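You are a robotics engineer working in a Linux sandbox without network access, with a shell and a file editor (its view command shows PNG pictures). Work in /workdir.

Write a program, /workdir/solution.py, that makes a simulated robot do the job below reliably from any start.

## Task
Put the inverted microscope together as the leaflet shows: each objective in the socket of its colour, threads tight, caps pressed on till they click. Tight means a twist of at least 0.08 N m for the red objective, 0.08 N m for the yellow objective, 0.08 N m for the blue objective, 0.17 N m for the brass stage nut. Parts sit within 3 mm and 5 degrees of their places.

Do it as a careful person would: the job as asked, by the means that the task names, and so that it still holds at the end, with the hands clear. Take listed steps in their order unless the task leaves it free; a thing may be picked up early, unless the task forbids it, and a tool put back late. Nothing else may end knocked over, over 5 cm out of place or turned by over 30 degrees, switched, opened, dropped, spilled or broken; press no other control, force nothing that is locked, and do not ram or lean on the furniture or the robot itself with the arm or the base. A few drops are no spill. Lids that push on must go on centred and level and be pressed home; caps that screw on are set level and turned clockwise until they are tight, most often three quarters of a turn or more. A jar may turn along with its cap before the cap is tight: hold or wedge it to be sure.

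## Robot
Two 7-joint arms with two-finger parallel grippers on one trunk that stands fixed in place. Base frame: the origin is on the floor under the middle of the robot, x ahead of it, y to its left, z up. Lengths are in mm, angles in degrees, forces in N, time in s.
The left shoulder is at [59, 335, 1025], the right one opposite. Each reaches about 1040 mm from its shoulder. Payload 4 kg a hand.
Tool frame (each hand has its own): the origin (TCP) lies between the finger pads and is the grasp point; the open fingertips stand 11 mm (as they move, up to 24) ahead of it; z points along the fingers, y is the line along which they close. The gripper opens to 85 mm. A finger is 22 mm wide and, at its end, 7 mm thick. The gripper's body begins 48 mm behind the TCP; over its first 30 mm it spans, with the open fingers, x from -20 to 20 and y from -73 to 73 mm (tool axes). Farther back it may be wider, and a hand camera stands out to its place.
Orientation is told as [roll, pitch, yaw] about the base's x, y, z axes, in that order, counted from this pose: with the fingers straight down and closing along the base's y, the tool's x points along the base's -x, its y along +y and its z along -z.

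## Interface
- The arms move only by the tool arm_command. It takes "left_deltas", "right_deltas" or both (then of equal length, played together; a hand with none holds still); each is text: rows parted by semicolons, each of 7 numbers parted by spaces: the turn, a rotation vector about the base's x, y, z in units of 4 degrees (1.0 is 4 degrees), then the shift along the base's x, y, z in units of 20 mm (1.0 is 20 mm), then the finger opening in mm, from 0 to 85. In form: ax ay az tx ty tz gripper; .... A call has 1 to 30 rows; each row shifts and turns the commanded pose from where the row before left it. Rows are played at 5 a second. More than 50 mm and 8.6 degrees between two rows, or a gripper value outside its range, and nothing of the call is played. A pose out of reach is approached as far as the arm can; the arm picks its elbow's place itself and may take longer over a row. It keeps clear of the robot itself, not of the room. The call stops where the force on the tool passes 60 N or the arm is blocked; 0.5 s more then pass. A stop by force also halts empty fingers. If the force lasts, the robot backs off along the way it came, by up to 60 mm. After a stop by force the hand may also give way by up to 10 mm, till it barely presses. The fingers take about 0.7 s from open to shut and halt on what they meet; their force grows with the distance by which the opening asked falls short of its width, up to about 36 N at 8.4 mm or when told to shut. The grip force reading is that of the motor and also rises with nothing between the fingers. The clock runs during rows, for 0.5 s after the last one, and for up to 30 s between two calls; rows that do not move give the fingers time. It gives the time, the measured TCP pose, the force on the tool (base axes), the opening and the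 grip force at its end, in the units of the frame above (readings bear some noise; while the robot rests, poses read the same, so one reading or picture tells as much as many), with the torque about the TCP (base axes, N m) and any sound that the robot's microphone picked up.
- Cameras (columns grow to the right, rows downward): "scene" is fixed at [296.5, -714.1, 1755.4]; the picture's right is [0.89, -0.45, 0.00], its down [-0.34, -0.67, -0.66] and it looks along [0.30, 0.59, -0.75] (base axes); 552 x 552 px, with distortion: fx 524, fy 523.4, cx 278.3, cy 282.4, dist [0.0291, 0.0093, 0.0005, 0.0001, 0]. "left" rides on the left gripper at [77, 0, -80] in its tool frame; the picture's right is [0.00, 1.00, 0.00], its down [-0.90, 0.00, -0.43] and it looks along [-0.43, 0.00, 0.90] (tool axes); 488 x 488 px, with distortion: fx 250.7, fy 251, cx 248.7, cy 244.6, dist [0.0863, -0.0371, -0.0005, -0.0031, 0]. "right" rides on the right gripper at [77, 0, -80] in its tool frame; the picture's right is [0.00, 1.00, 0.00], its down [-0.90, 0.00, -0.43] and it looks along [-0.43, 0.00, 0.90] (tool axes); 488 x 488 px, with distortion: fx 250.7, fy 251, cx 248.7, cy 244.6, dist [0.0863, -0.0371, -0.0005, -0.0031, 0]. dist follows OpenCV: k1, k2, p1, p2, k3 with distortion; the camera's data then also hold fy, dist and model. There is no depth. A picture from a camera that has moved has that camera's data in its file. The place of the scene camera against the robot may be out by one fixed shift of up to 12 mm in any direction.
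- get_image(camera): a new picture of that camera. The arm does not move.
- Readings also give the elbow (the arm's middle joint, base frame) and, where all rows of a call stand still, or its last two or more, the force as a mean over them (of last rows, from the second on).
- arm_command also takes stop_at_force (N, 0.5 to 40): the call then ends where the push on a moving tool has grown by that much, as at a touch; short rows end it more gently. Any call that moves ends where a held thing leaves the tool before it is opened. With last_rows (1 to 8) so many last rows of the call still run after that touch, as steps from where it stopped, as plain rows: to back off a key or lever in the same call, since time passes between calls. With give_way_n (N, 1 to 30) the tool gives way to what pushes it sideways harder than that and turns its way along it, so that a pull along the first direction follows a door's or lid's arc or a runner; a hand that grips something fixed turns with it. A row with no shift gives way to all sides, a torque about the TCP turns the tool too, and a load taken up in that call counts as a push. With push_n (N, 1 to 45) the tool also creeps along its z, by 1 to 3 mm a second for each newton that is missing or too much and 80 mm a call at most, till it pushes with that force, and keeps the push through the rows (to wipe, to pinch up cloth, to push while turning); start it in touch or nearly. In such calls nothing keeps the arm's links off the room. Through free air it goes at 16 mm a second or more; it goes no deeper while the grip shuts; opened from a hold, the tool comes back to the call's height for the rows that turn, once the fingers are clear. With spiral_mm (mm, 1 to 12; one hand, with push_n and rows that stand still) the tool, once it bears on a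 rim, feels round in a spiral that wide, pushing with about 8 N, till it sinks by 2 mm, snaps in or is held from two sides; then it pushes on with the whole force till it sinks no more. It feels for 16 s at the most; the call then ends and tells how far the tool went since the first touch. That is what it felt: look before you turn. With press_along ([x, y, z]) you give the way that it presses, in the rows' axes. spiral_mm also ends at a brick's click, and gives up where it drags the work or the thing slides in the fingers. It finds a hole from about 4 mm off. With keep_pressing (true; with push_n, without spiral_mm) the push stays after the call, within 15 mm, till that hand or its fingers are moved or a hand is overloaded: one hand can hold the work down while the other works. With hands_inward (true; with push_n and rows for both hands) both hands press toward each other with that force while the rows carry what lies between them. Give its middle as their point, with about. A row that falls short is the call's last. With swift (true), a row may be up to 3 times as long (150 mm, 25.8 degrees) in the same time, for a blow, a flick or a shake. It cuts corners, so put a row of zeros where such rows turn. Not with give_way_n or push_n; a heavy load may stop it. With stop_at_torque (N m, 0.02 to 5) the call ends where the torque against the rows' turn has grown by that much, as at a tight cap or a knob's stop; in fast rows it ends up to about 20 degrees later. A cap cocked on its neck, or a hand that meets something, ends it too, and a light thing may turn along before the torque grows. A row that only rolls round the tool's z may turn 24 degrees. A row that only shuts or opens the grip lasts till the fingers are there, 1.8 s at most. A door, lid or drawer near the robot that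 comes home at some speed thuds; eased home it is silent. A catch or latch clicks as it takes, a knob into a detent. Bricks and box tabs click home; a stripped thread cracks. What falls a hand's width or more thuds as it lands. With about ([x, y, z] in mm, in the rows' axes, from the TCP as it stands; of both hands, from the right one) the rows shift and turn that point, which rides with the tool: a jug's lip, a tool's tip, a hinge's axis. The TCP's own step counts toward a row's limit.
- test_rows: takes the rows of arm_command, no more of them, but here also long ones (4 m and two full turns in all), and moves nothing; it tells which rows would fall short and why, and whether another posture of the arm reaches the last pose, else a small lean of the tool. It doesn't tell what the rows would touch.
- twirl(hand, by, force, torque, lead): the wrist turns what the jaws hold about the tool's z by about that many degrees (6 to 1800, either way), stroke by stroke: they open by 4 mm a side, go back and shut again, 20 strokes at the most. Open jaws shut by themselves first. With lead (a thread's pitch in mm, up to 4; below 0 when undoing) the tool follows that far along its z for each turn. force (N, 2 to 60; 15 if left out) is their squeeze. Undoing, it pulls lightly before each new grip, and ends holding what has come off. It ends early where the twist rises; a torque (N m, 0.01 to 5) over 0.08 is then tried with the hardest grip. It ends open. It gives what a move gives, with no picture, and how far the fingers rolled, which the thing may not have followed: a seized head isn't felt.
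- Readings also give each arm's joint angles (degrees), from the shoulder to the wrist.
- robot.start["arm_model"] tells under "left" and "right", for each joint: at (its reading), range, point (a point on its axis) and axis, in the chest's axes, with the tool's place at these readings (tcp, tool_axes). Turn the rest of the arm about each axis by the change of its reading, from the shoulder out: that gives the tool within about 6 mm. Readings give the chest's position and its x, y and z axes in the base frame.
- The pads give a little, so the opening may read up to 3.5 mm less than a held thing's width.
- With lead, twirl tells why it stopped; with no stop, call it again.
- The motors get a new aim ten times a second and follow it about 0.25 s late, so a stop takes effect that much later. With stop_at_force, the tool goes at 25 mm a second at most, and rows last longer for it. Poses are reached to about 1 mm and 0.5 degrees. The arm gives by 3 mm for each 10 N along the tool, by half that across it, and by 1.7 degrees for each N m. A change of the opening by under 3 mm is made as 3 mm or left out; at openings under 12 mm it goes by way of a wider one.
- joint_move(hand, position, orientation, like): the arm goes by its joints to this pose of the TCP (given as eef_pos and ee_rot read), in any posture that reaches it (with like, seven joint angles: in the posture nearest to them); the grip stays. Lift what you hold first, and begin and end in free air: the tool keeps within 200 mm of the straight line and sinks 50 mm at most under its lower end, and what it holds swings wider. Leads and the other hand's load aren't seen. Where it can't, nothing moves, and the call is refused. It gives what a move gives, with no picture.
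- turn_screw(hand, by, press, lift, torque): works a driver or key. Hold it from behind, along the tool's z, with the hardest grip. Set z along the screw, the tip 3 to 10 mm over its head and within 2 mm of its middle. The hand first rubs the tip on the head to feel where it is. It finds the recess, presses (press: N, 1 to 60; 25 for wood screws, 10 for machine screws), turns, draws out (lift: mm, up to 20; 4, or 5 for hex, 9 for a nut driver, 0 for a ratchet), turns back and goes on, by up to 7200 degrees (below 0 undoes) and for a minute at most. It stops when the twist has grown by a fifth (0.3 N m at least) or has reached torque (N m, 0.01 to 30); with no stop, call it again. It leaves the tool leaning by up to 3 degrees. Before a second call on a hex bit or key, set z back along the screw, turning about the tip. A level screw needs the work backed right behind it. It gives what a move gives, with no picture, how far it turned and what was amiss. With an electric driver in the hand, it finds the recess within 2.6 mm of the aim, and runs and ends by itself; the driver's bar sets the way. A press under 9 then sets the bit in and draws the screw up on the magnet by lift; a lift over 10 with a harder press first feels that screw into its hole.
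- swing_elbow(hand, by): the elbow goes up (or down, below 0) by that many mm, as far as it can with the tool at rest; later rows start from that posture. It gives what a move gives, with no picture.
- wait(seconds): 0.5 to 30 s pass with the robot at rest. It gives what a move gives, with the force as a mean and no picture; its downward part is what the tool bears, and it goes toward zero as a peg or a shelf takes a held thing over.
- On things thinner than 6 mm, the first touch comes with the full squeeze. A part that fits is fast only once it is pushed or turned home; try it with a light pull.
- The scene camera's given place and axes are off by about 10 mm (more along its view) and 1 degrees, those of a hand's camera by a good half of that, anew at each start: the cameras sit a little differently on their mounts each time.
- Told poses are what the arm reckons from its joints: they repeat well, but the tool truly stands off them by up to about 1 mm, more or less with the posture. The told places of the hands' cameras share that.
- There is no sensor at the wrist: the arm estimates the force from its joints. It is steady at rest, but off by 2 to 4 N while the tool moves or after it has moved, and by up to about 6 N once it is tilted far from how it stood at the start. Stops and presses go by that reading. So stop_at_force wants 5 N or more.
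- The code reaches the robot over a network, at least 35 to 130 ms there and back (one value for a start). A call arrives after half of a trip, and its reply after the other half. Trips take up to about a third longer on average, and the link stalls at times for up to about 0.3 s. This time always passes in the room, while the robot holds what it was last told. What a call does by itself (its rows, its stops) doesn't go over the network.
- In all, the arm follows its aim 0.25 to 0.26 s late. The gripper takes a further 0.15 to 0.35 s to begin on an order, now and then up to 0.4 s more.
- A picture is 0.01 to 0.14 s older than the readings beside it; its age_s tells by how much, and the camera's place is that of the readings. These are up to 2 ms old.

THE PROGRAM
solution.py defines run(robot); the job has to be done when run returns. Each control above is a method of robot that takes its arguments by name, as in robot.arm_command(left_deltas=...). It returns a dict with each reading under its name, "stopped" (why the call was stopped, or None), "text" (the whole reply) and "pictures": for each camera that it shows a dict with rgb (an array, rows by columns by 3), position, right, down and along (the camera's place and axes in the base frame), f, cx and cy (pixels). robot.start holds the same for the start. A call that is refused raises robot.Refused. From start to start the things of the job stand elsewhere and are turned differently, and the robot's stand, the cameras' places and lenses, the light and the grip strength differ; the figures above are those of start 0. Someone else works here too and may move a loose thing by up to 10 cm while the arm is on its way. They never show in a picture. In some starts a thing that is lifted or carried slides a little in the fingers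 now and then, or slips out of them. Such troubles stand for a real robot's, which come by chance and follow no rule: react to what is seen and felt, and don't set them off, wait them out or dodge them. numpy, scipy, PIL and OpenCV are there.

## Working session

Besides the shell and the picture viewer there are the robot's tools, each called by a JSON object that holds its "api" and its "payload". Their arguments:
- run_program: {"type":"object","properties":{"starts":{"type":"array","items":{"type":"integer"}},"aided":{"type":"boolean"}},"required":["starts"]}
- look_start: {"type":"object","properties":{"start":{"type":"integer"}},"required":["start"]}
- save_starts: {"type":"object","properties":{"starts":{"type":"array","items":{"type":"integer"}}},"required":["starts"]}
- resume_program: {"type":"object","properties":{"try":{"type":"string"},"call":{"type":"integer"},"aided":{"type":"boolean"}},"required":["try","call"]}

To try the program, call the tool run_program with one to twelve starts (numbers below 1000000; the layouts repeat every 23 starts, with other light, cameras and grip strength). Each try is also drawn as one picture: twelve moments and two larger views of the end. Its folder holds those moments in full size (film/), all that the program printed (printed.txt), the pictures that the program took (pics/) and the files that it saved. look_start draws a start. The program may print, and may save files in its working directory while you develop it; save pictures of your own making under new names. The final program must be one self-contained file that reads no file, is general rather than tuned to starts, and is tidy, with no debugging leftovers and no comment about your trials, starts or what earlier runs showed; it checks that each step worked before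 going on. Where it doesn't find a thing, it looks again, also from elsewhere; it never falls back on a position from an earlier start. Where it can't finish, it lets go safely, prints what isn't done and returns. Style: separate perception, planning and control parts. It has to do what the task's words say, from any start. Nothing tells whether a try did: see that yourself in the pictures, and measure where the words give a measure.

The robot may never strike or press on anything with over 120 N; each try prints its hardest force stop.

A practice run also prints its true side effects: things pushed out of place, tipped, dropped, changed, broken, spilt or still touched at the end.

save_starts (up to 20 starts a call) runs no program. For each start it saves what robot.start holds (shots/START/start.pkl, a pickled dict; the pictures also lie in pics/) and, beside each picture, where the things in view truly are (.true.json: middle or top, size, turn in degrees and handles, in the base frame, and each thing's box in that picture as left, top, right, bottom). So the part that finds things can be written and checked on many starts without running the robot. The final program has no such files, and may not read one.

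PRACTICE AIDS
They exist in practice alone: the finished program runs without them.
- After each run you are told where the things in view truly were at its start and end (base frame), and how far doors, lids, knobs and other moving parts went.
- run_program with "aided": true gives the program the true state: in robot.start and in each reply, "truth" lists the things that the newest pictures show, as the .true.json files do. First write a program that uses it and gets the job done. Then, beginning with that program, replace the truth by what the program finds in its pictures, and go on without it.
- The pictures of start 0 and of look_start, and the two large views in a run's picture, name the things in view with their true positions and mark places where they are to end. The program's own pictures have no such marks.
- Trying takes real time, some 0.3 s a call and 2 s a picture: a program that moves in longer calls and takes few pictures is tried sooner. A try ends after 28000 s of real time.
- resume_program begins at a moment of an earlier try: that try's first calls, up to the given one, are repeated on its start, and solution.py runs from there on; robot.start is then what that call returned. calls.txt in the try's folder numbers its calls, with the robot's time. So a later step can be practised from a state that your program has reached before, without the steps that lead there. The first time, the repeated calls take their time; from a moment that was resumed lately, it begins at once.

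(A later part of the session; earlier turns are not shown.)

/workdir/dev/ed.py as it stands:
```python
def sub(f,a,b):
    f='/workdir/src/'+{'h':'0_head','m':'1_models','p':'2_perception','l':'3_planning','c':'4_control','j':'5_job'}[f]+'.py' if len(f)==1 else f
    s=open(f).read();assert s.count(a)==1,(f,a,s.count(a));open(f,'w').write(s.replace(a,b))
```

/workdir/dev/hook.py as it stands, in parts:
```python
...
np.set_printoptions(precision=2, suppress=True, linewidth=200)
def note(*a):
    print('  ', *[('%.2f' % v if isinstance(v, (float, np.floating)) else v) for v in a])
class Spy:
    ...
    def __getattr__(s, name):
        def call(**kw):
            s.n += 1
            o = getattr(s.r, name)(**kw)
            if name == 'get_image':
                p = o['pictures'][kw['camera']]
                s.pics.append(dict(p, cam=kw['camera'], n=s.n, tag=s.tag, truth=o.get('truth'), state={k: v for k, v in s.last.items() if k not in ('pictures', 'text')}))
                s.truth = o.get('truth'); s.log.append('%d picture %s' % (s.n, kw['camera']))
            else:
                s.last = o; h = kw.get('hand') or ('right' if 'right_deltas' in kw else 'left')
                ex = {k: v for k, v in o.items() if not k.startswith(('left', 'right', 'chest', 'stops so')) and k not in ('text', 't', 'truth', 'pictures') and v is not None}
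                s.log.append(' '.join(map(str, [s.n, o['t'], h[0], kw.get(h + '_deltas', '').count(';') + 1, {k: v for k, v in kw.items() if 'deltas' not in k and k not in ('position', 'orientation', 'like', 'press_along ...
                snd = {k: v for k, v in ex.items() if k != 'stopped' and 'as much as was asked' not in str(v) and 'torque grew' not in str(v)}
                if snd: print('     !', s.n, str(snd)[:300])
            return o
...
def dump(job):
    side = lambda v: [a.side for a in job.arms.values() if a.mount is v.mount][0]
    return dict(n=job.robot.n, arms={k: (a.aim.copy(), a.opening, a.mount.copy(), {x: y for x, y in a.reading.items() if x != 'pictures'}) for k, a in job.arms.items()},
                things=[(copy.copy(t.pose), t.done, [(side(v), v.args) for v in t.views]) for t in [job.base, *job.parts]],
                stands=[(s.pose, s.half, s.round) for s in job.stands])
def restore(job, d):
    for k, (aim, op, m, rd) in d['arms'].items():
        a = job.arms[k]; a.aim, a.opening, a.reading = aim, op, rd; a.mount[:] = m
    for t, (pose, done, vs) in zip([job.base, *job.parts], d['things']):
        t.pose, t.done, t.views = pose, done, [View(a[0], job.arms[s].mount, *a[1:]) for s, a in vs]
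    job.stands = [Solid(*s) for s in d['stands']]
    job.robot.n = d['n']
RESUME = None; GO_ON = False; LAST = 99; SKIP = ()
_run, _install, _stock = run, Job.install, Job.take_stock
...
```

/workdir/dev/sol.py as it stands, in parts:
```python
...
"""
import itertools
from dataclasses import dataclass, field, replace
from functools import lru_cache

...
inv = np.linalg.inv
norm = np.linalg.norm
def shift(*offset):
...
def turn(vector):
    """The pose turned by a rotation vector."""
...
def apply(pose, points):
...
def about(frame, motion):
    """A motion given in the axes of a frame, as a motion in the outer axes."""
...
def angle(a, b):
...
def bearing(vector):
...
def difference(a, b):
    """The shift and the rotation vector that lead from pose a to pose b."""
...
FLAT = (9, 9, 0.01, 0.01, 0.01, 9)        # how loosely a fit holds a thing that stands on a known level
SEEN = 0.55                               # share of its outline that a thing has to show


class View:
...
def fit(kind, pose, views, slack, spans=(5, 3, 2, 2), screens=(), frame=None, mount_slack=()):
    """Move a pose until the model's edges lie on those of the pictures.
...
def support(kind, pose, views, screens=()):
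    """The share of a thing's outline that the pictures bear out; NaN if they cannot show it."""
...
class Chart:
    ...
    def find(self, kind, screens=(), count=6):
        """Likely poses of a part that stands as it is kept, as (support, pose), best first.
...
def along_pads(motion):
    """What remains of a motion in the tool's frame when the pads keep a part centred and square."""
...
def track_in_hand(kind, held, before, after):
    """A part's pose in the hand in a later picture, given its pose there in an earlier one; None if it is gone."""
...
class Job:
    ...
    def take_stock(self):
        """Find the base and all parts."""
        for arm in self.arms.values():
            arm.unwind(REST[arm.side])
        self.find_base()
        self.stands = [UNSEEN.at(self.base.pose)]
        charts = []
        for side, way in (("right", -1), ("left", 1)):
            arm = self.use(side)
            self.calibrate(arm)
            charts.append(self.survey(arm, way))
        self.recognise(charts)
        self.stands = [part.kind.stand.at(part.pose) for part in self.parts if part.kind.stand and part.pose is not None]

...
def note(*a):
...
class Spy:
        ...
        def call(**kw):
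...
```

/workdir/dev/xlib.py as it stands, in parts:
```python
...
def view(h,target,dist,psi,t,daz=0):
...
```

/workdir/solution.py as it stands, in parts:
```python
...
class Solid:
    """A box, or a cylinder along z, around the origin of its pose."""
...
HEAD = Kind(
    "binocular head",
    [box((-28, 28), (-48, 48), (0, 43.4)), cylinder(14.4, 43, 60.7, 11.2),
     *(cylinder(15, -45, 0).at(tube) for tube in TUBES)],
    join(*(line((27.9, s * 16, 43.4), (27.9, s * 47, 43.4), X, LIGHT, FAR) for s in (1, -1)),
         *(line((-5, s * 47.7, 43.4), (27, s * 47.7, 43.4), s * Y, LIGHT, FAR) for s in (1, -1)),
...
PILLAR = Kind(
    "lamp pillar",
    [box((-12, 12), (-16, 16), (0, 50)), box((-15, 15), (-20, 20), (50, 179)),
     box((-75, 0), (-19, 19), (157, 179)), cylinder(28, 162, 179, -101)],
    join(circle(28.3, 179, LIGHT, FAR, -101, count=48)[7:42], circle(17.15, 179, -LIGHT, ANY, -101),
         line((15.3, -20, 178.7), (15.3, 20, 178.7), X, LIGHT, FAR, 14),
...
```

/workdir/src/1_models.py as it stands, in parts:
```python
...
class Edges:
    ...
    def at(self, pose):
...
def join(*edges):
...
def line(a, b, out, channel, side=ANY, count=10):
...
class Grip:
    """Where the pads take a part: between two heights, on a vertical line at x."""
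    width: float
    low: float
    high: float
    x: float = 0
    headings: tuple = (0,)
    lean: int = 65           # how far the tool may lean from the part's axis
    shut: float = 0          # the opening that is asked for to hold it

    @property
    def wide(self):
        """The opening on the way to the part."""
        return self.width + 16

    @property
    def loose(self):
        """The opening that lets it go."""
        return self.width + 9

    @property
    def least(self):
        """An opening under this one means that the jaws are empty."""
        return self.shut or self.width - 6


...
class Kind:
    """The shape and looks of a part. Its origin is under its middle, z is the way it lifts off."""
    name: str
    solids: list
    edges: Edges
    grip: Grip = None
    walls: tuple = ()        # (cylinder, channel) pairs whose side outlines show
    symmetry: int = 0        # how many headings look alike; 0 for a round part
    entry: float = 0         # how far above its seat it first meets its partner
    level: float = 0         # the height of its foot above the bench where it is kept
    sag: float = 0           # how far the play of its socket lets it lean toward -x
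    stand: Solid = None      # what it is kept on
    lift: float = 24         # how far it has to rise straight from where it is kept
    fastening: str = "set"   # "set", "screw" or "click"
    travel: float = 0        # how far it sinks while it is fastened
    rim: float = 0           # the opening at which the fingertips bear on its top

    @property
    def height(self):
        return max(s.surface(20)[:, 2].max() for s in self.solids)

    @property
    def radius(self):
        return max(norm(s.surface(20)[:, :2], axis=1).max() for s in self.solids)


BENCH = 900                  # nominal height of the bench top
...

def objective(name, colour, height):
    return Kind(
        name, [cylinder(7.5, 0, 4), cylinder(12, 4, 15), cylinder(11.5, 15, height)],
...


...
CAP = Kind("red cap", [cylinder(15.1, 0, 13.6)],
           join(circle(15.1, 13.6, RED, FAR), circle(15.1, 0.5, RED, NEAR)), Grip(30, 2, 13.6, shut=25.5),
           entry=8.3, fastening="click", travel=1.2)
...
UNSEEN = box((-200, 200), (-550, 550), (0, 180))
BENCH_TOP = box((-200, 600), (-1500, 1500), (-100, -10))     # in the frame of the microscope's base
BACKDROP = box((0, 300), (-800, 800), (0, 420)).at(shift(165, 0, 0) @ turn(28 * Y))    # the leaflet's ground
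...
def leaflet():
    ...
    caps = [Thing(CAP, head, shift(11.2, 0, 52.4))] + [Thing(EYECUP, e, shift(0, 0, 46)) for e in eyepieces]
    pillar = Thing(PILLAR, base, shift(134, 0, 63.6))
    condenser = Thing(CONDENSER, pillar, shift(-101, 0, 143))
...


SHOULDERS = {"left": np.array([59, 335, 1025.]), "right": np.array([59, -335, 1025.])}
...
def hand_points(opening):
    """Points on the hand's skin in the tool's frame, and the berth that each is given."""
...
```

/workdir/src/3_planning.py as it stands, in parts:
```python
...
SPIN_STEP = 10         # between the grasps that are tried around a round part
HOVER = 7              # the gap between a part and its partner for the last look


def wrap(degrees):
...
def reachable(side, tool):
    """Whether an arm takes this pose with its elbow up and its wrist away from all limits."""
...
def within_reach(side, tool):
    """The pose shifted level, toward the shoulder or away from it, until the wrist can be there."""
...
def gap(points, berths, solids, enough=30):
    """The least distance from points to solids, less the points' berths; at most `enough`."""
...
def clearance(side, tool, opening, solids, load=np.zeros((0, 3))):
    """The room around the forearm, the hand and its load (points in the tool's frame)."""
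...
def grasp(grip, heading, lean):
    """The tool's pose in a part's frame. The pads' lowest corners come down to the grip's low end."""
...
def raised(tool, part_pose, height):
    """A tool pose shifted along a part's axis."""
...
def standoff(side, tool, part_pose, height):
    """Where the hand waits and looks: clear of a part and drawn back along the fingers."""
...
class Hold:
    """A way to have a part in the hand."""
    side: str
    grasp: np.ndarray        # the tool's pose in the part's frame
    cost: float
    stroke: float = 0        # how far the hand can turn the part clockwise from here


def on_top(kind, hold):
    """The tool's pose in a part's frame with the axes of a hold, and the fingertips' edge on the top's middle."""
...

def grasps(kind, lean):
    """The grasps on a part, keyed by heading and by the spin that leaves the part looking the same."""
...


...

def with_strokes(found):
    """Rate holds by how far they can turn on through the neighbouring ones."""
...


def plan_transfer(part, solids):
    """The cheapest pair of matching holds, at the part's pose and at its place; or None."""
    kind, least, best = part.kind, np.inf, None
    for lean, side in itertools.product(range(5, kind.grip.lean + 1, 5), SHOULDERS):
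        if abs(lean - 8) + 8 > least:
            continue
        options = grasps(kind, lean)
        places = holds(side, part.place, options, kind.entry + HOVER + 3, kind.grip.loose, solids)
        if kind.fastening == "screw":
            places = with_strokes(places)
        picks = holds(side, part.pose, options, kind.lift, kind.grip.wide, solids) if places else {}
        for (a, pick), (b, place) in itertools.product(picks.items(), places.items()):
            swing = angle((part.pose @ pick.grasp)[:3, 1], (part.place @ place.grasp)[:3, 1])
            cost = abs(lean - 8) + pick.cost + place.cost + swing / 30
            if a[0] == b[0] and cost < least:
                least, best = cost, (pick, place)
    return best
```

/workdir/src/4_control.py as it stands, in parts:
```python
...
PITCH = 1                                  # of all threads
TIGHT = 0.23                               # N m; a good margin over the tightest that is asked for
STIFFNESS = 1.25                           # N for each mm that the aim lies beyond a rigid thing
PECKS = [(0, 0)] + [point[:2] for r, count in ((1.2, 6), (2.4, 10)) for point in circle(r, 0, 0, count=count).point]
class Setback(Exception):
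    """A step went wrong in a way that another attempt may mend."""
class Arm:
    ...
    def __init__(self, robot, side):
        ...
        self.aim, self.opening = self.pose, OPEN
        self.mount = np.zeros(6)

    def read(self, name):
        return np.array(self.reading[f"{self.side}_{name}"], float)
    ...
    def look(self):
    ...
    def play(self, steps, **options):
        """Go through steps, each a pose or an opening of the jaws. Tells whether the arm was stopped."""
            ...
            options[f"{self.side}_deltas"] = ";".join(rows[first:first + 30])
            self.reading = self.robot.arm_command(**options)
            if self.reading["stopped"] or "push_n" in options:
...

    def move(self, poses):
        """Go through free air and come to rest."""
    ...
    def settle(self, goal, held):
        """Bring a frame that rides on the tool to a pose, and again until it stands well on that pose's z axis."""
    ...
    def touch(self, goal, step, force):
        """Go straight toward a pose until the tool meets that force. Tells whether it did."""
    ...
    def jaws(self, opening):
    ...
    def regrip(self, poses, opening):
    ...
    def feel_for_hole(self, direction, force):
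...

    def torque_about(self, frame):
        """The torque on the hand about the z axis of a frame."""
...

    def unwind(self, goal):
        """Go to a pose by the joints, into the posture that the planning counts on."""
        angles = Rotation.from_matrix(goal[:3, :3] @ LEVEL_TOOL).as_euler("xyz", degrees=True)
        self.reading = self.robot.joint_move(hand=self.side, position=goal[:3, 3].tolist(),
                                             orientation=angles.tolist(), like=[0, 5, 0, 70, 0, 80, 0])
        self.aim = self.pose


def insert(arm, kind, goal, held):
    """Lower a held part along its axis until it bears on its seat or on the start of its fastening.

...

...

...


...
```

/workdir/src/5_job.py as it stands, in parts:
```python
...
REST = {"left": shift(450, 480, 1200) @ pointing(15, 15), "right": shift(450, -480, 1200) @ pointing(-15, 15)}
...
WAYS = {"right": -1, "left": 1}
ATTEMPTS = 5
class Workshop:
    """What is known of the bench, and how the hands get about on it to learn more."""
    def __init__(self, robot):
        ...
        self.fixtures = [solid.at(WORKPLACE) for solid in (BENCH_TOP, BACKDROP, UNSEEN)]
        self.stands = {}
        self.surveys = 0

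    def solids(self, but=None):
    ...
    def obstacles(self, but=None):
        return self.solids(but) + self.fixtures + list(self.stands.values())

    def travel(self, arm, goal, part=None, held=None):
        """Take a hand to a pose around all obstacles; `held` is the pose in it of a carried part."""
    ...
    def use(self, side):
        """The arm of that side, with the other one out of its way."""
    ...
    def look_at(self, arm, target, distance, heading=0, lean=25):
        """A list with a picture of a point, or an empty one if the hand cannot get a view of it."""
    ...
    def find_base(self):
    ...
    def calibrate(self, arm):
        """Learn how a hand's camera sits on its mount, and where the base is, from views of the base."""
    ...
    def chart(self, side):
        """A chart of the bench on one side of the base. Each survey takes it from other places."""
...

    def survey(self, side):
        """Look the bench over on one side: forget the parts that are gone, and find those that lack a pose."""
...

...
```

```bash
cd /workdir/dev && cat > e.py <<'E'
from ed import sub
s=open('../src/5_job.py').read()
s=s[:s.index('    def survey(self, side):')]+'''    def survey(self):
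        """Look the bench over: forget the parts that are gone from their spots, and find those that lack a pose."""
        charts, loose = [self.chart(side) for side in WAYS], [part for part in self.parts if not part.done]
        self.surveys += 1
        for part in (part for part in loose if part.pose is not None):
            views = min(charts, key=lambda chart: norm((chart.frame - part.pose)[:3, 3])).views
            part.pose = fit(part.kind, part.pose, views, FLAT, (2, 2), self.solids(part))
            if support(part.kind, part.pose, views, self.solids(part)) < SEEN:
                note("gone", part.kind.name, part.pose[:3, 3])
                part.pose = None
        for bar in (0.8, SEEN):
            kinds = dict.fromkeys(part.kind for part in loose if part.pose is None)
            matches = [(share, pose, kind) for kind in kinds for chart in charts
                       for share, pose in chart.find(kind, self.solids()) if share > bar]
            for share, pose, kind in sorted(matches, key=lambda match: -match[0]):
                part = next((p for p in loose if p.kind is kind and p.pose is None), None)
                if part and gap(apply(pose, [(0, 0, kind.height / 2)]), np.zeros(1), self.solids()) > 6:
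                    part.pose = pose
                    note("found", kind.name, share, pose[:3, 3]) if share < .85 or self.surveys > 1 else 0

    def take_stock(self):
        """Find the base and all parts."""
        for arm in self.arms.values():
            arm.unwind(REST[arm.side])
        self.find_base()
        self.fixtures = [solid.at(self.base.pose) for solid in (BENCH_TOP, BACKDROP, UNSEEN)]
        for side in ("left", "right"):
            self.calibrate(self.use(side))
        while self.surveys < 3 and any(part.pose is None for part in self.parts):
            self.survey()
        self.fixtures = [solid.at(self.base.pose) for solid in (BENCH_TOP, BACKDROP)]
        self.fixtures += [p.kind.stand.at(p.pose) for p in self.parts if p.kind.stand and p.pose is not None]

    def measure(self, arm, thing):
        """Refine the pose of a thing in the microscope by the camera of the hand that will work on it."""
        if sum(view.mount is arm.mount for view in thing.views) < 2:
            top = apply(thing.pose, thing.kind.edges.point.mean(0))
            thing.views += self.look_at(arm, top, 170, 30) + self.look_at(arm, top, 170, -30)
        views = [view for view in thing.views if view.mount is arm.mount]
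        if views:
            thing.pose = fit(thing.kind, thing.pose, views, FLAT, (4, 2, 2), self.solids(thing))


class Attempt:
    """One go at taking a part to its place and fastening it there."""

    def __init__(self, shop, part):
        if part.pose is None:
            raise Setback("it is nowhere to be seen")
        plan = plan_transfer(part, shop.obstacles(part))
        if plan is None:
            raise Setback("no grasp takes it to its place")
        self.shop, self.part, self.kind = shop, part, part.kind
        self.pick, self.place = plan
        self.grip, self.arm = self.pick.grip, shop.use(self.pick.side)
        self.home = self.held = self.first_view = None
        note("plan", self.pick.side, angle(self.pick.grasp[:3, 2], -Z), bearing((part.pose @ self.pick.grasp)[:, 0]), bearing((part.place @ self.place.grasp)[:, 0]), self.place.stroke, self.pick.cost, self.place.cost)

    def perform(self):
        arm, part, kind = self.arm, self.part, self.kind
        self.shop.measure(arm, part.parent)
        goal, clicks = part.place @ self.place.grasp @ inv(self.pick.grasp), arm.clicks
        try:
            self.take()
            self.carry(goal, kind.entry)
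            insert(arm, goal, self.held, kind.entry, kind.travel)
            if kind.fastening == "screw":
                screw_down(arm, shift((arm.pose @ self.held - goal)[:3, 3]) @ goal, kind.travel, self.place)
            part.pose, self.held = goal @ turn(-kind.sag * Y), None
            if kind.fastening == "click" and arm.clicks == clicks:
                self.click()
        except Setback:
            self.back_out()
            raise
        self.let_go()
        self.inspect()
        part.done = True

    def take(self):
        """Look at the part from close by, close the jaws on it and lift it."""
        arm, part, kind = self.arm, self.part, self.kind
        arm.opening = self.grip.wide
        self.shop.travel(arm, standoff(arm.side, part.pose @ self.pick.grasp, part.pose, kind.lift))
        views, screens = [arm.look()], self.shop.solids(part)
        pose = fit(kind, part.pose, views, FLAT, (7, 4, 2, 2), screens)
        note("close look", support(kind, pose, views, screens), pose[:3, 3], (pose - part.pose)[:2, 3])
        if not support(kind, pose, views, screens) > SEEN:
            raise Setback("it is no longer where it was")
        tool = pose @ self.pick.grasp
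        arm.move(arm.line(raised(tool, pose, kind.lift), 15))
        if arm.touch(tool, 4, 8):
            raise Setback("the fingers met something on the way down")
        arm.jaws(self.grip.shut)
        self.first_view = arm.look()
        pose = fit(kind, pose, [self.first_view], (0.3, 0.3, 0.01, 0.01, 0.01, 0.3), (5, 3, 2))
        note("width", arm.width, arm.read("finger_force"), support(kind, pose, [self.first_view]))
        if not self.grip.fits(arm.width) or not support(kind, pose, [self.first_view]) > GLIMPSED:
            raise Setback("the fingers did not close on it")
        self.home = part.pose = pose
        self.held = along_pads(inv(arm.pose) @ pose @ self.pick.grasp) @ inv(self.pick.grasp)
        arm.move(arm.line(raised(tool, pose, kind.lift), 8))

    def carry(self, goal, entry):
        """Bring the held part over a pose, and see how it lies in the fingers by then."""
        arm = self.arm
        over = raised(goal @ inv(self.held), goal, entry + HOVER)
        self.shop.travel(arm, within_reach(arm.side, raised(over, goal, 20)), self.part, self.held)
        held = track_in_hand(self.kind, self.held, self.first_view, arm.look())
        if held is None or not self.grip.fits(arm.width):
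            raise Setback("it slipped in the fingers")
        self.held = held
        arm.move(arm.line(raised(goal @ inv(held), goal, entry + HOVER), 10))

    def click(self):
        """Press a held cap home: in the grip as far as that holds, then with the fingertips on its top."""
        arm, kind, pose = self.arm, self.kind, self.part.pose
        if press(arm, pose[:3, 2], 0.7 * arm.read("finger_force"), 2.5):
            return
        arm.jaws(self.grip.loose)
        arm.move(arm.line(raised(arm.pose, pose, kind.height - self.grip.low + 8), 8))
        arm.jaws(kind.rim)
        if not any(press_on_top(arm, pose, on_top(kind, self.place)) for _ in range(3)):
            raise Setback("it does not click")

    def let_go(self):
        arm, pose = self.arm, self.part.pose
        arm.jaws(max(self.grip.loose, arm.opening))
        tool = arm.pose
        arm.move([*arm.line(within_reach(arm.side, raised(tool, pose, self.kind.lift)), 8),
                  standoff(arm.side, tool, pose, self.kind.lift)])

    def inspect(self):
        """See that the part sits in its place; from other places too, if the first look leaves doubt."""
        part, screens = self.part, self.shop.solids(self.part)
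        part.views = [self.arm.look()]
        part.pose = fit(self.kind, part.pose, part.views, FLAT, screens=screens)
        note("inspect", support(self.kind, part.pose, part.views, screens), (part.pose - part.place)[:3, 3])
        if not support(self.kind, part.pose, part.views, screens) > SEEN:
            self.shop.measure(self.arm, part)
            note("again", support(self.kind, part.pose, part.views, screens), (part.pose - part.place)[:3, 3])
        if not support(self.kind, part.pose, part.views, screens) > GLIMPSED or norm((part.pose - part.place)[:3, 3]) > 4:
            raise Setback("it does not sit in its place")

    def back_out(self):
        """After a setback, put a part that is still held back where it came from, and get the hand clear."""
        arm = self.arm
        note("back out", arm.look() and "", __import__("sys").exception())
        if self.held is not None and arm.width > self.grip.least:
            self.part.pose = arm.pose @ self.held
            try:
                if not arm.touch(within_reach(arm.side, raised(arm.pose, self.part.pose, self.kind.entry + HOVER)), 4, 15):
                    self.carry(self.home, self.kind.lift - 12)
                    self.part.pose = self.home
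                    insert(arm, self.home, self.held, self.kind.lift - 12, 0)
            except Setback:
                arm.touch(shift(0, 0, BENCH - arm.pose[2, 3]) @ arm.pose, 4, 8)
                self.part.pose = shift((arm.pose @ self.held)[:3, 3])
        self.let_go()


def install(shop, part):
    """Put one part in its place. After each setback the bench is looked over anew."""
    for attempt in range(ATTEMPTS):
        try:
            if attempt:
                shop.survey()
            return Attempt(shop, part).perform()
        except Setback as setback:
            print(f"{part.kind.name}: {setback}")
    raise Setback(f"the {part.kind.name} could not be put in its place")


def run(robot):
    shop = Workshop(robot)
    try:
        shop.take_stock()
        for part in shop.parts:
            install(shop, part)
    except Setback as setback:
        print(f"Giving up: {setback}")
    with suppress(Setback):
        shop.use(None)
    left = [part.kind.name for part in shop.parts if not part.done]
    print("Not done: " + ", ".join(left) if left else "The microscope is assembled.")
'''
s=s.replace("        self.stands = {}\n","").replace(" + list(self.stands.values())","")
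open('../src/5_job.py','w').write(s)
sub('h','import itertools\n','import itertools\nfrom contextlib import suppress\n')
sub('p','''has to show
''','''has to show
GLIMPSED = 0.33                           # and one that is expected at just that place
''')
# control
sub('c','''        self.mount = np.zeros(6)
''','''        self.mount = np.zeros(6)
        self.clicks = 0
''')
sub('c','''    @property
    def clicked(self):
        return any(sound in str(self.reading.get("heard")) for sound in ("snap", "click"))
''','''    def call(self, control, **arguments):
        try:
            self.reading = control(**arguments)
        except self.robot.Refused as refusal:
            self.aim = self.pose
            raise Setback(f"the robot refused a move: {refusal}") from refusal
        self.clicks += any(sound in str(self.reading.get("heard")) for sound in ("snap", "click"))
''')
sub('c','self.reading = self.robot.arm_command(**options)','self.call(self.robot.arm_command, **options)')
sub('c','''        self.reading = self.robot.joint_move(hand=self.side, position=goal[:3, 3].tolist(),
                                             orientation=angles.tolist(), like=[0, 5, 0, 70, 0, 80, 0])
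''','''        self.call(self.robot.joint_move, hand=self.side, position=goal[:3, 3].tolist(),
                  orientation=angles.tolist(), like=[0, 5, 0, 70, 0, 80, 0])
''')
sub('j','''            arm.unwind(REST[arm.side])
''','''            with suppress(Setback):
                arm.unwind(REST[arm.side])
''')
s=open('../src/4_control.py').read()
a=s.index('    def torque_about');b=s.index('    def unwind');s=s[:a]+s[b:]
a=s.index('def insert')
s=s[:a]+'''def insert(arm, goal, held, entry, travel):
    """Lower a held part along its axis until it bears on its seat or on the start of its fastening.

    Where it lands on the rim, a short part is slid round until it drops in. A long one would only
    tilt in the fingers, so it is lifted and tried again a little to the side.
    """
    axis, short = goal[:3, 2], norm(held[:3, 3]) < 100

    def proud():
        return (arm.pose @ held - goal)[:3, 3] @ axis - travel

    for aside in PECKS[::3] if short else PECKS:
        arm.settle(goal @ shift(*aside, entry + 4), held)
        arm.touch(goal @ shift(*aside, travel - 12) @ inv(held), 2.5, 6)
        note("insert", proud(), (inv(goal) @ arm.pose @ held)[:2, 3])
        if proud() > 2 and (short or proud() < entry - 5):
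            arm.feel_for_hole(-axis, 12)
            note("after spiral", proud(), (inv(goal) @ arm.pose @ held)[:2, 3])
        if proud() < -7:
            raise Setback("it met nothing where its seat should be")
        if proud() < 3:
            return
    raise Setback("it does not go in")


def screw_down(arm, frame, travel, hold):
    """Turn a held part clockwise about a frame's z axis, stroke by stroke, until it is tight.

    The torque reading is rough, so the thread counts as tight only once it has stopped several
    strokes in a row at their start.
    """
    start, turned, refusals = arm.pose, 0, 0

    def arc(first, last):
        return [about(frame, shift(0, 0, -min((turned + a) / 360 * PITCH, travel)) @ turn(-a * Z)) @ start
                for a in np.linspace(first, last, int(abs(last - first) / 8.3) + 2)[1:]]

    while turned < 360 * (travel / PITCH + 3):
        bearing_down = shift(-2 * frame[:3, 2] * (turned == 0))
        stopped = arm.play([bearing_down @ pose for pose in arc(0, hold.stroke)], stop_at_torque=TIGHT)
        done = max(-difference(start, arm.pose)[1] @ frame[:3, 2], 0.1)
        refusals = (refusals + 1 if done < 40 else 1) if stopped else 0
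        note("stroke", turned, done) if refusals > 1 else 0
        if refusals >= (3 if turned > 330 * travel / PITCH else 6):
            return
        turned += done
        arm.regrip(arc(done, 0), hold.grip.loose)
        if not hold.grip.fits(arm.width):
            raise Setback("it got away from the fingers")
    raise Setback("its thread does not get tight")


def press(arm, axis, limit, depth):
    """Push against an axis, up to a force or a depth, until there is a click. Tells whether there was."""
    start, clicks = arm.pose, arm.clicks
    for _ in range(8):
        missing = limit - arm.read("ft_force") @ axis
        if arm.clicks > clicks or missing < 3 or (start - arm.pose)[:3, 3] @ axis > depth:
            break
        arm.play(arm.line(shift(-min(missing, 10) / STIFFNESS * axis) @ arm.aim, 2.5))
    note("press", (arm.pose - start)[:3, 3] @ axis, arm.read("ft_force") @ axis, arm.clicks > clicks)
    arm.play(arm.line(arm.pose, 10))
    return arm.clicks > clicks


def press_on_top(arm, pose, tool):
    """Press a cap with the fingertips, `tool` being the hand's pose on it. Tells whether it clicked."""
    axis, home, clicks = pose[:3, 2], pose @ tool, arm.clicks
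    arm.settle(pose @ shift(0, 0, 7), inv(tool))
    arm.touch(raised(home, pose, -10), 2.5, 6)
    note("top", (arm.pose - home)[:3, 3] @ axis)
    if arm.clicks == clicks and (arm.pose - home)[:3, 3] @ axis > -3.5:
        press(arm, axis, 54, 8)
    arm.play(arm.line(raised(home, pose, 8), 8))
    return arm.clicks > clicks


'''
open('../src/4_control.py','w').write(s)
# planning
s=open('../src/3_planning.py').read()
a=s.index('def grasps(');b=s.index('def with_strokes');c=s.index('def plan_transfer')
s=s[:a]+'''def grasps(kind, grip, lean):
    """The grasps on a part, keyed by heading and by the spin that leaves the part looking the same."""
    spins = range(0, 360, 360 // kind.symmetry if kind.symmetry else SPIN_STEP)
    skin = np.vstack([hand_points(round(opening))[0] for opening in (grip.wide, grip.loose)])
    return {(heading, spin): turn(spin * Z) @ grasp(grip, heading, lean) for heading in grip.headings
            if gap(apply(grasp(grip, heading, lean), skin), np.zeros(len(skin)), kind.solids) > 2 for spin in spins}


def holds(side, pose, grip, options, lift, opening, solids):
    """Those grasps on a part at a pose that the arm reaches, also when lifted, with room to spare."""
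    found = {}
    for key, option in options.items():
        tool = pose @ option
        if reachable(side, tool) and reachable(side, raised(tool, pose, lift)):
            room = min(clearance(side, raised(tool, pose, h), opening, solids) for h in (0, lift / 2))
            sideways = abs(wrap(bearing(tool[:3, 0]) - bearing(pose[:3, 3] - SHOULDERS[side])))
            if room > 1:
                found[key] = Hold(side, grip, option, 60 / min(room, 15) + sideways / 25)
    return found


'''+s[b:c]+'''def plan_transfer(part, solids):
    """The cheapest pair of matching holds, at the part's pose and at its place; or None."""
    kind, least, best = part.kind, np.inf, None
    for (rank, grip), lean, side in itertools.product(enumerate(kind.grips), LEANS, SHOULDERS):
        effort = 20 * rank + abs(lean - 8)
        if lean > grip.lean or effort + 8 > least:
            continue
        options = grasps(kind, grip, lean)
        places = holds(side, part.place, grip, options, kind.entry + HOVER, grip.loose, solids)
        if kind.fastening == "screw":
            places = with_strokes(places)
        picks = holds(side, part.pose, grip, options, kind.lift, grip.wide, solids) if places else {}
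        for (a, pick), (b, place) in itertools.product(picks.items(), places.items()):
            swing = angle((part.pose @ pick.grasp)[:3, 1], (part.place @ place.grasp)[:3, 1])
            cost = effort + pick.cost + place.cost + swing / 30
            if a[0] == b[0] and cost < least:
                least, best = cost, (pick, place)
    return best


'''
open('../src/3_planning.py','w').write(s)
sub('l','''    side: str
''','''    side: str
    grip: Grip
''')
sub('l','''HOVER = 7              # the gap between a part and its partner for the last look
''','''LEANS = range(5, 70, 5)
HOVER = 8              # the gap between a part and its partner before it is lowered
''')
sub('m','''    grip: Grip = None
''','''    grips: list = ()         # the best first
''')
sub('m','''        return self.shut or self.width - 6
''','''        return self.shut - 1 if self.shut else 4

    def fits(self, opening):
        return (self.shut or self.width - 4) - 1 < opening < self.width + 4
''')
import re
s=open('../src/1_models.py').read()
a=s.index('def objective')
s=s[:a]+re.sub(r'Grip\((?:[^()]|\([^()]*\))*\)',lambda m:'['+m.group(0)+']',s[a:])
open('../src/1_models.py','w').write(s)
sub('m','''[Grip(56, 28, 86, 0, (90, -90), 10)], symmetry=1''','''[Grip(56, 28, 86, 0, (90, -90), 10), Grip(28.8, 45.5, 60.7, 11.2, (90, -90, 60, -60, 120, -120), 35)],
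    symmetry=1''')
sub('m','[Grip(50, 22, 45)], entry=13)','[Grip(50, 22, 45)], entry=13, fastening="click", travel=1.2)')
sub('m','shift(134, 0, 63.6)','shift(134, 0, 64)')
sub('m',', shut=25.5)',')')
sub('m','[Grip(35, 2, 14.7, shut=26)]','[Grip(35, 2, 14.7, shut=25)]')
E
python e.py; grep -n 'Grip(' ../src/1_models.py | cut -c1-150
```

```text
132:        [Grip(23, height - 17, height - 4)], walls=((cylinder(11.5, 14, height - 10), colour),),
150:               join(circle(11.3, 19, -LIGHT, FAR), circle(11.2, 4.7, -LIGHT, NEAR)), [Grip(22.5, 7.5, 19)],
161:    [Grip(9.9, 8.2, 21.5, -50.3, (90, -90))], symmetry=2, entry=18.5,
164:           join(circle(12.35, 16, YELLOW), circle(3, 16, -YELLOW, count=16)), [Grip(24.5, 4, 16)],
168:            [Grip(52, 6.5, 15.4)], entry=4.7)
171:            [Grip(36, 5.2, 13, shut=31.5)], entry=4)
181:    [Grip(56, 28, 86, 0, (90, -90), 10), Grip(28.8, 45.5, 60.7, 11.2, (90, -90, 60, -60, 120, -120), 35)],
184:                join(circle(8.7, 51.7, BLUE), circle(8.7, 51.7, -LIGHT, count=16)), [Grip(30.5, 28, 46)], entry=22)
186:           join(circle(15.1, 13.6, RED, FAR), circle(15.1, 0.5, RED, NEAR)), [Grip(30, 2, 13.6)],
189:              join(circle(17.66, 14.55, LIGHT), circle(13.1, 12.7, -LIGHT)), [Grip(35, 2, 14.7, shut=25)],
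199:    [Grip(38, 158, 179, -34, lean=60)], symmetry=1, entry=50,
202:                 join(circle(11.6, 52.1, BLUE), circle(24.9, 51.8, LIGHT, FAR)), [Grip(49.5, 38, 52)], entry=36)
203:FILTER = Kind("green filter", [cylinder(16, 0, 13)], circle(15.9, 13, GREEN), [Grip(32, 5, 13)], entry=4)
207:            [Grip(50, 22, 45)], entry=13, fastening="click", travel=1.2)
```

```bash
cd /workdir/dev && cat > e.py <<'E'
from ed import sub
sub('m','''    @property
    def least(self):
        """An opening under this one means that the jaws are empty."""
        return self.shut - 1 if self.shut else 4

''','')
sub('j','''        if self.held is not None and arm.width > self.grip.least:
''','''        if self.holding():
''')
sub('j','''    def back_out(self):
''','''    def holding(self):
        return self.held is not None and (
            self.arm.width > self.grip.shut + 2
            or track_in_hand(self.kind, self.held, self.first_view, self.arm.look()) is not None)

    def back_out(self):
''')
s=open('hook.py').read()
s=s.replace("    print('  ', *[('%.2f' % v if isinstance(v, (float, np.floating)) else v) for v in a])","    NOTES.append(' '.join(['  '] + [('%.2f' % v if isinstance(v, (float, np.floating)) else str(v)) for v in a]))")
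s=s.replace("def note(","NOTES = []\ndef note(").replace("if snd: print('     !', s.n, str(snd)[:300])","if snd: note('   !', s.n, str(snd)[:200])")
s=s.replace("stands=[(s.pose, s.half, s.round) for s in job.stands])","fixtures=[(s.pose, s.half, s.round) for s in job.fixtures])").replace("job.stands = [Solid(*s) for s in d['stands']]","job.fixtures = [Solid(*s) for s in d['fixtures']]; job.surveys = 1")
s=s[:s.index('RESUME = None')]+'''RESUME = None; LAST = 99; SKIP = ()
_run, _install, _stock, _ai = run, install, Workshop.take_stock, Attempt.__init__
STATES = {}
class Enough(BaseException): pass
def _ainit(s, job, part):
    STATES[('call', job.robot.n)] = dump(job); note('attempt at call', job.robot.n); _ai(s, job, part)
Attempt.__init__ = _ainit
def install(job, part):
    i = job.parts.index(part)
    if part.done: return
    STATES.setdefault(i, dump(job))
    if i > LAST: raise Enough
    if i in SKIP: part.done = True; return
    job.robot.tag = '%d %s' % (i, part.kind.name); job.robot.log.append('== ' + job.robot.tag)
    NOTES.append('== %d %s call %d t %s' % (i, part.kind.name, job.robot.n, job.robot.last.get('t')))
    _install(job, part)
    T = [t for t in job.robot.truth or [] if t['name'].replace('port ', '') == part.kind.name]
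    if T:
        c = apply(part.pose, ({HEAD: -15.7, PILLAR: -57}.get(part.kind, 0), 0, part.kind.height / 2)); t = min(T, key=lambda t: norm(c - t['centre']))
        note('TRUTH', apply(inv(job.base.pose), t['centre']).round(1), 'tilt', t['tilt'], 'yaw', t['yaw'], 'err', (c - t['centre']).round(1))
def stock(job):
    global JOB
    JOB = job
    if RESUME: restore(job, RESUME)
    else:
        _stock(job); note('mounts', *[a.mount for a in job.arms.values()], job.base.pose[:3, 3], bearing(job.base.pose[:, 0]))
Workshop.take_stock = stock
def run(robot):
    T0 = time.time(); spy = Spy(robot)
    try: _run(spy)
    except Enough: pass
    except Exception: print("\\n".join(l for l in traceback.format_exc().split("\\n") if "^^" not in l)[-420:])
    finally:
        note('END t', spy.last.get('t'), 'real', int(time.time() - T0), 'cpu', int(time.process_time()), 'calls', spy.n, 'pics', len(spy.pics))
        open('notes.txt', 'w').write('\\n'.join(NOTES) + '\\n'); open('log.txt', 'w').write('\\n'.join(spy.log) + '\\n')
        STATES['end'] = dump(JOB); pickle.dump((spy.pics, STATES), open('all.pkl', 'wb'))
'''
open('hook.py','w').write(s)
E
python e.py; ./mk.sh; python -m pyflakes ../solution.py 2>&1 | head; python t4.py 9 19; du -sh ../runs/013_start0; df -h /workdir | tail -1
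```

```text
-rw-r--r-- 1 agent agent 69728 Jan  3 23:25 solution.py
python3.13: No module named pyflakes
9 sost:L10/18 reob:L10/29/110 yeob:L10/28/80 blob:L10/23/110 stpl:NONE stnu:L20/33/90 stnu:L10/30/110 diri:L10/17 cudi:L15/27 bihe:R20/10 ey:R10/11 ey:R10/10 reca:L10/16 grey:R10/11 lapi:NONE co:L35/20 grfi:L35/34 laho:L45/8 26
19 sost:L10/15 reob:L10/28/110 yeob:L5/20/120 blob:L10/22/120 stpl:NONE stnu:L10/33/90 stnu:L10/28/120 diri:L10/17 cudi:L10/24 bihe:R20/8 ey:R10/10 ey:R10/10 reca:L10/16 grey:R10/11 lapi:R60/9 co:L25/19 grfi:NONE laho:L40/8 26
104M	../runs/013_start0
/dev/vda        252G  2.2G   80G   3% /
```

```bash
cd /workdir/dev && python - <<'E'
from ed import sub
sub('l','kind.solids) > 2 for','kind.solids) > 1 for')
E
./mk.sh; python t4.py 0
```

```text
-rw-r--r-- 1 agent agent 69728 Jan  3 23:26 solution.py
0 sost:R10/14 reob:L15/32/80 yeob:R20/26/100 blob:L15/28/90 stpl:R30/11 stnu:L30/35/80 stnu:L20/35/80 diri:L20/17 cudi:L20/25 bihe:R5/12 ey:R10/11 ey:R10/10 reca:L10/16 grey:R10/11 lapi:R45/9 co:R30/20 grfi:R30/34 laho:R35/8 30
```

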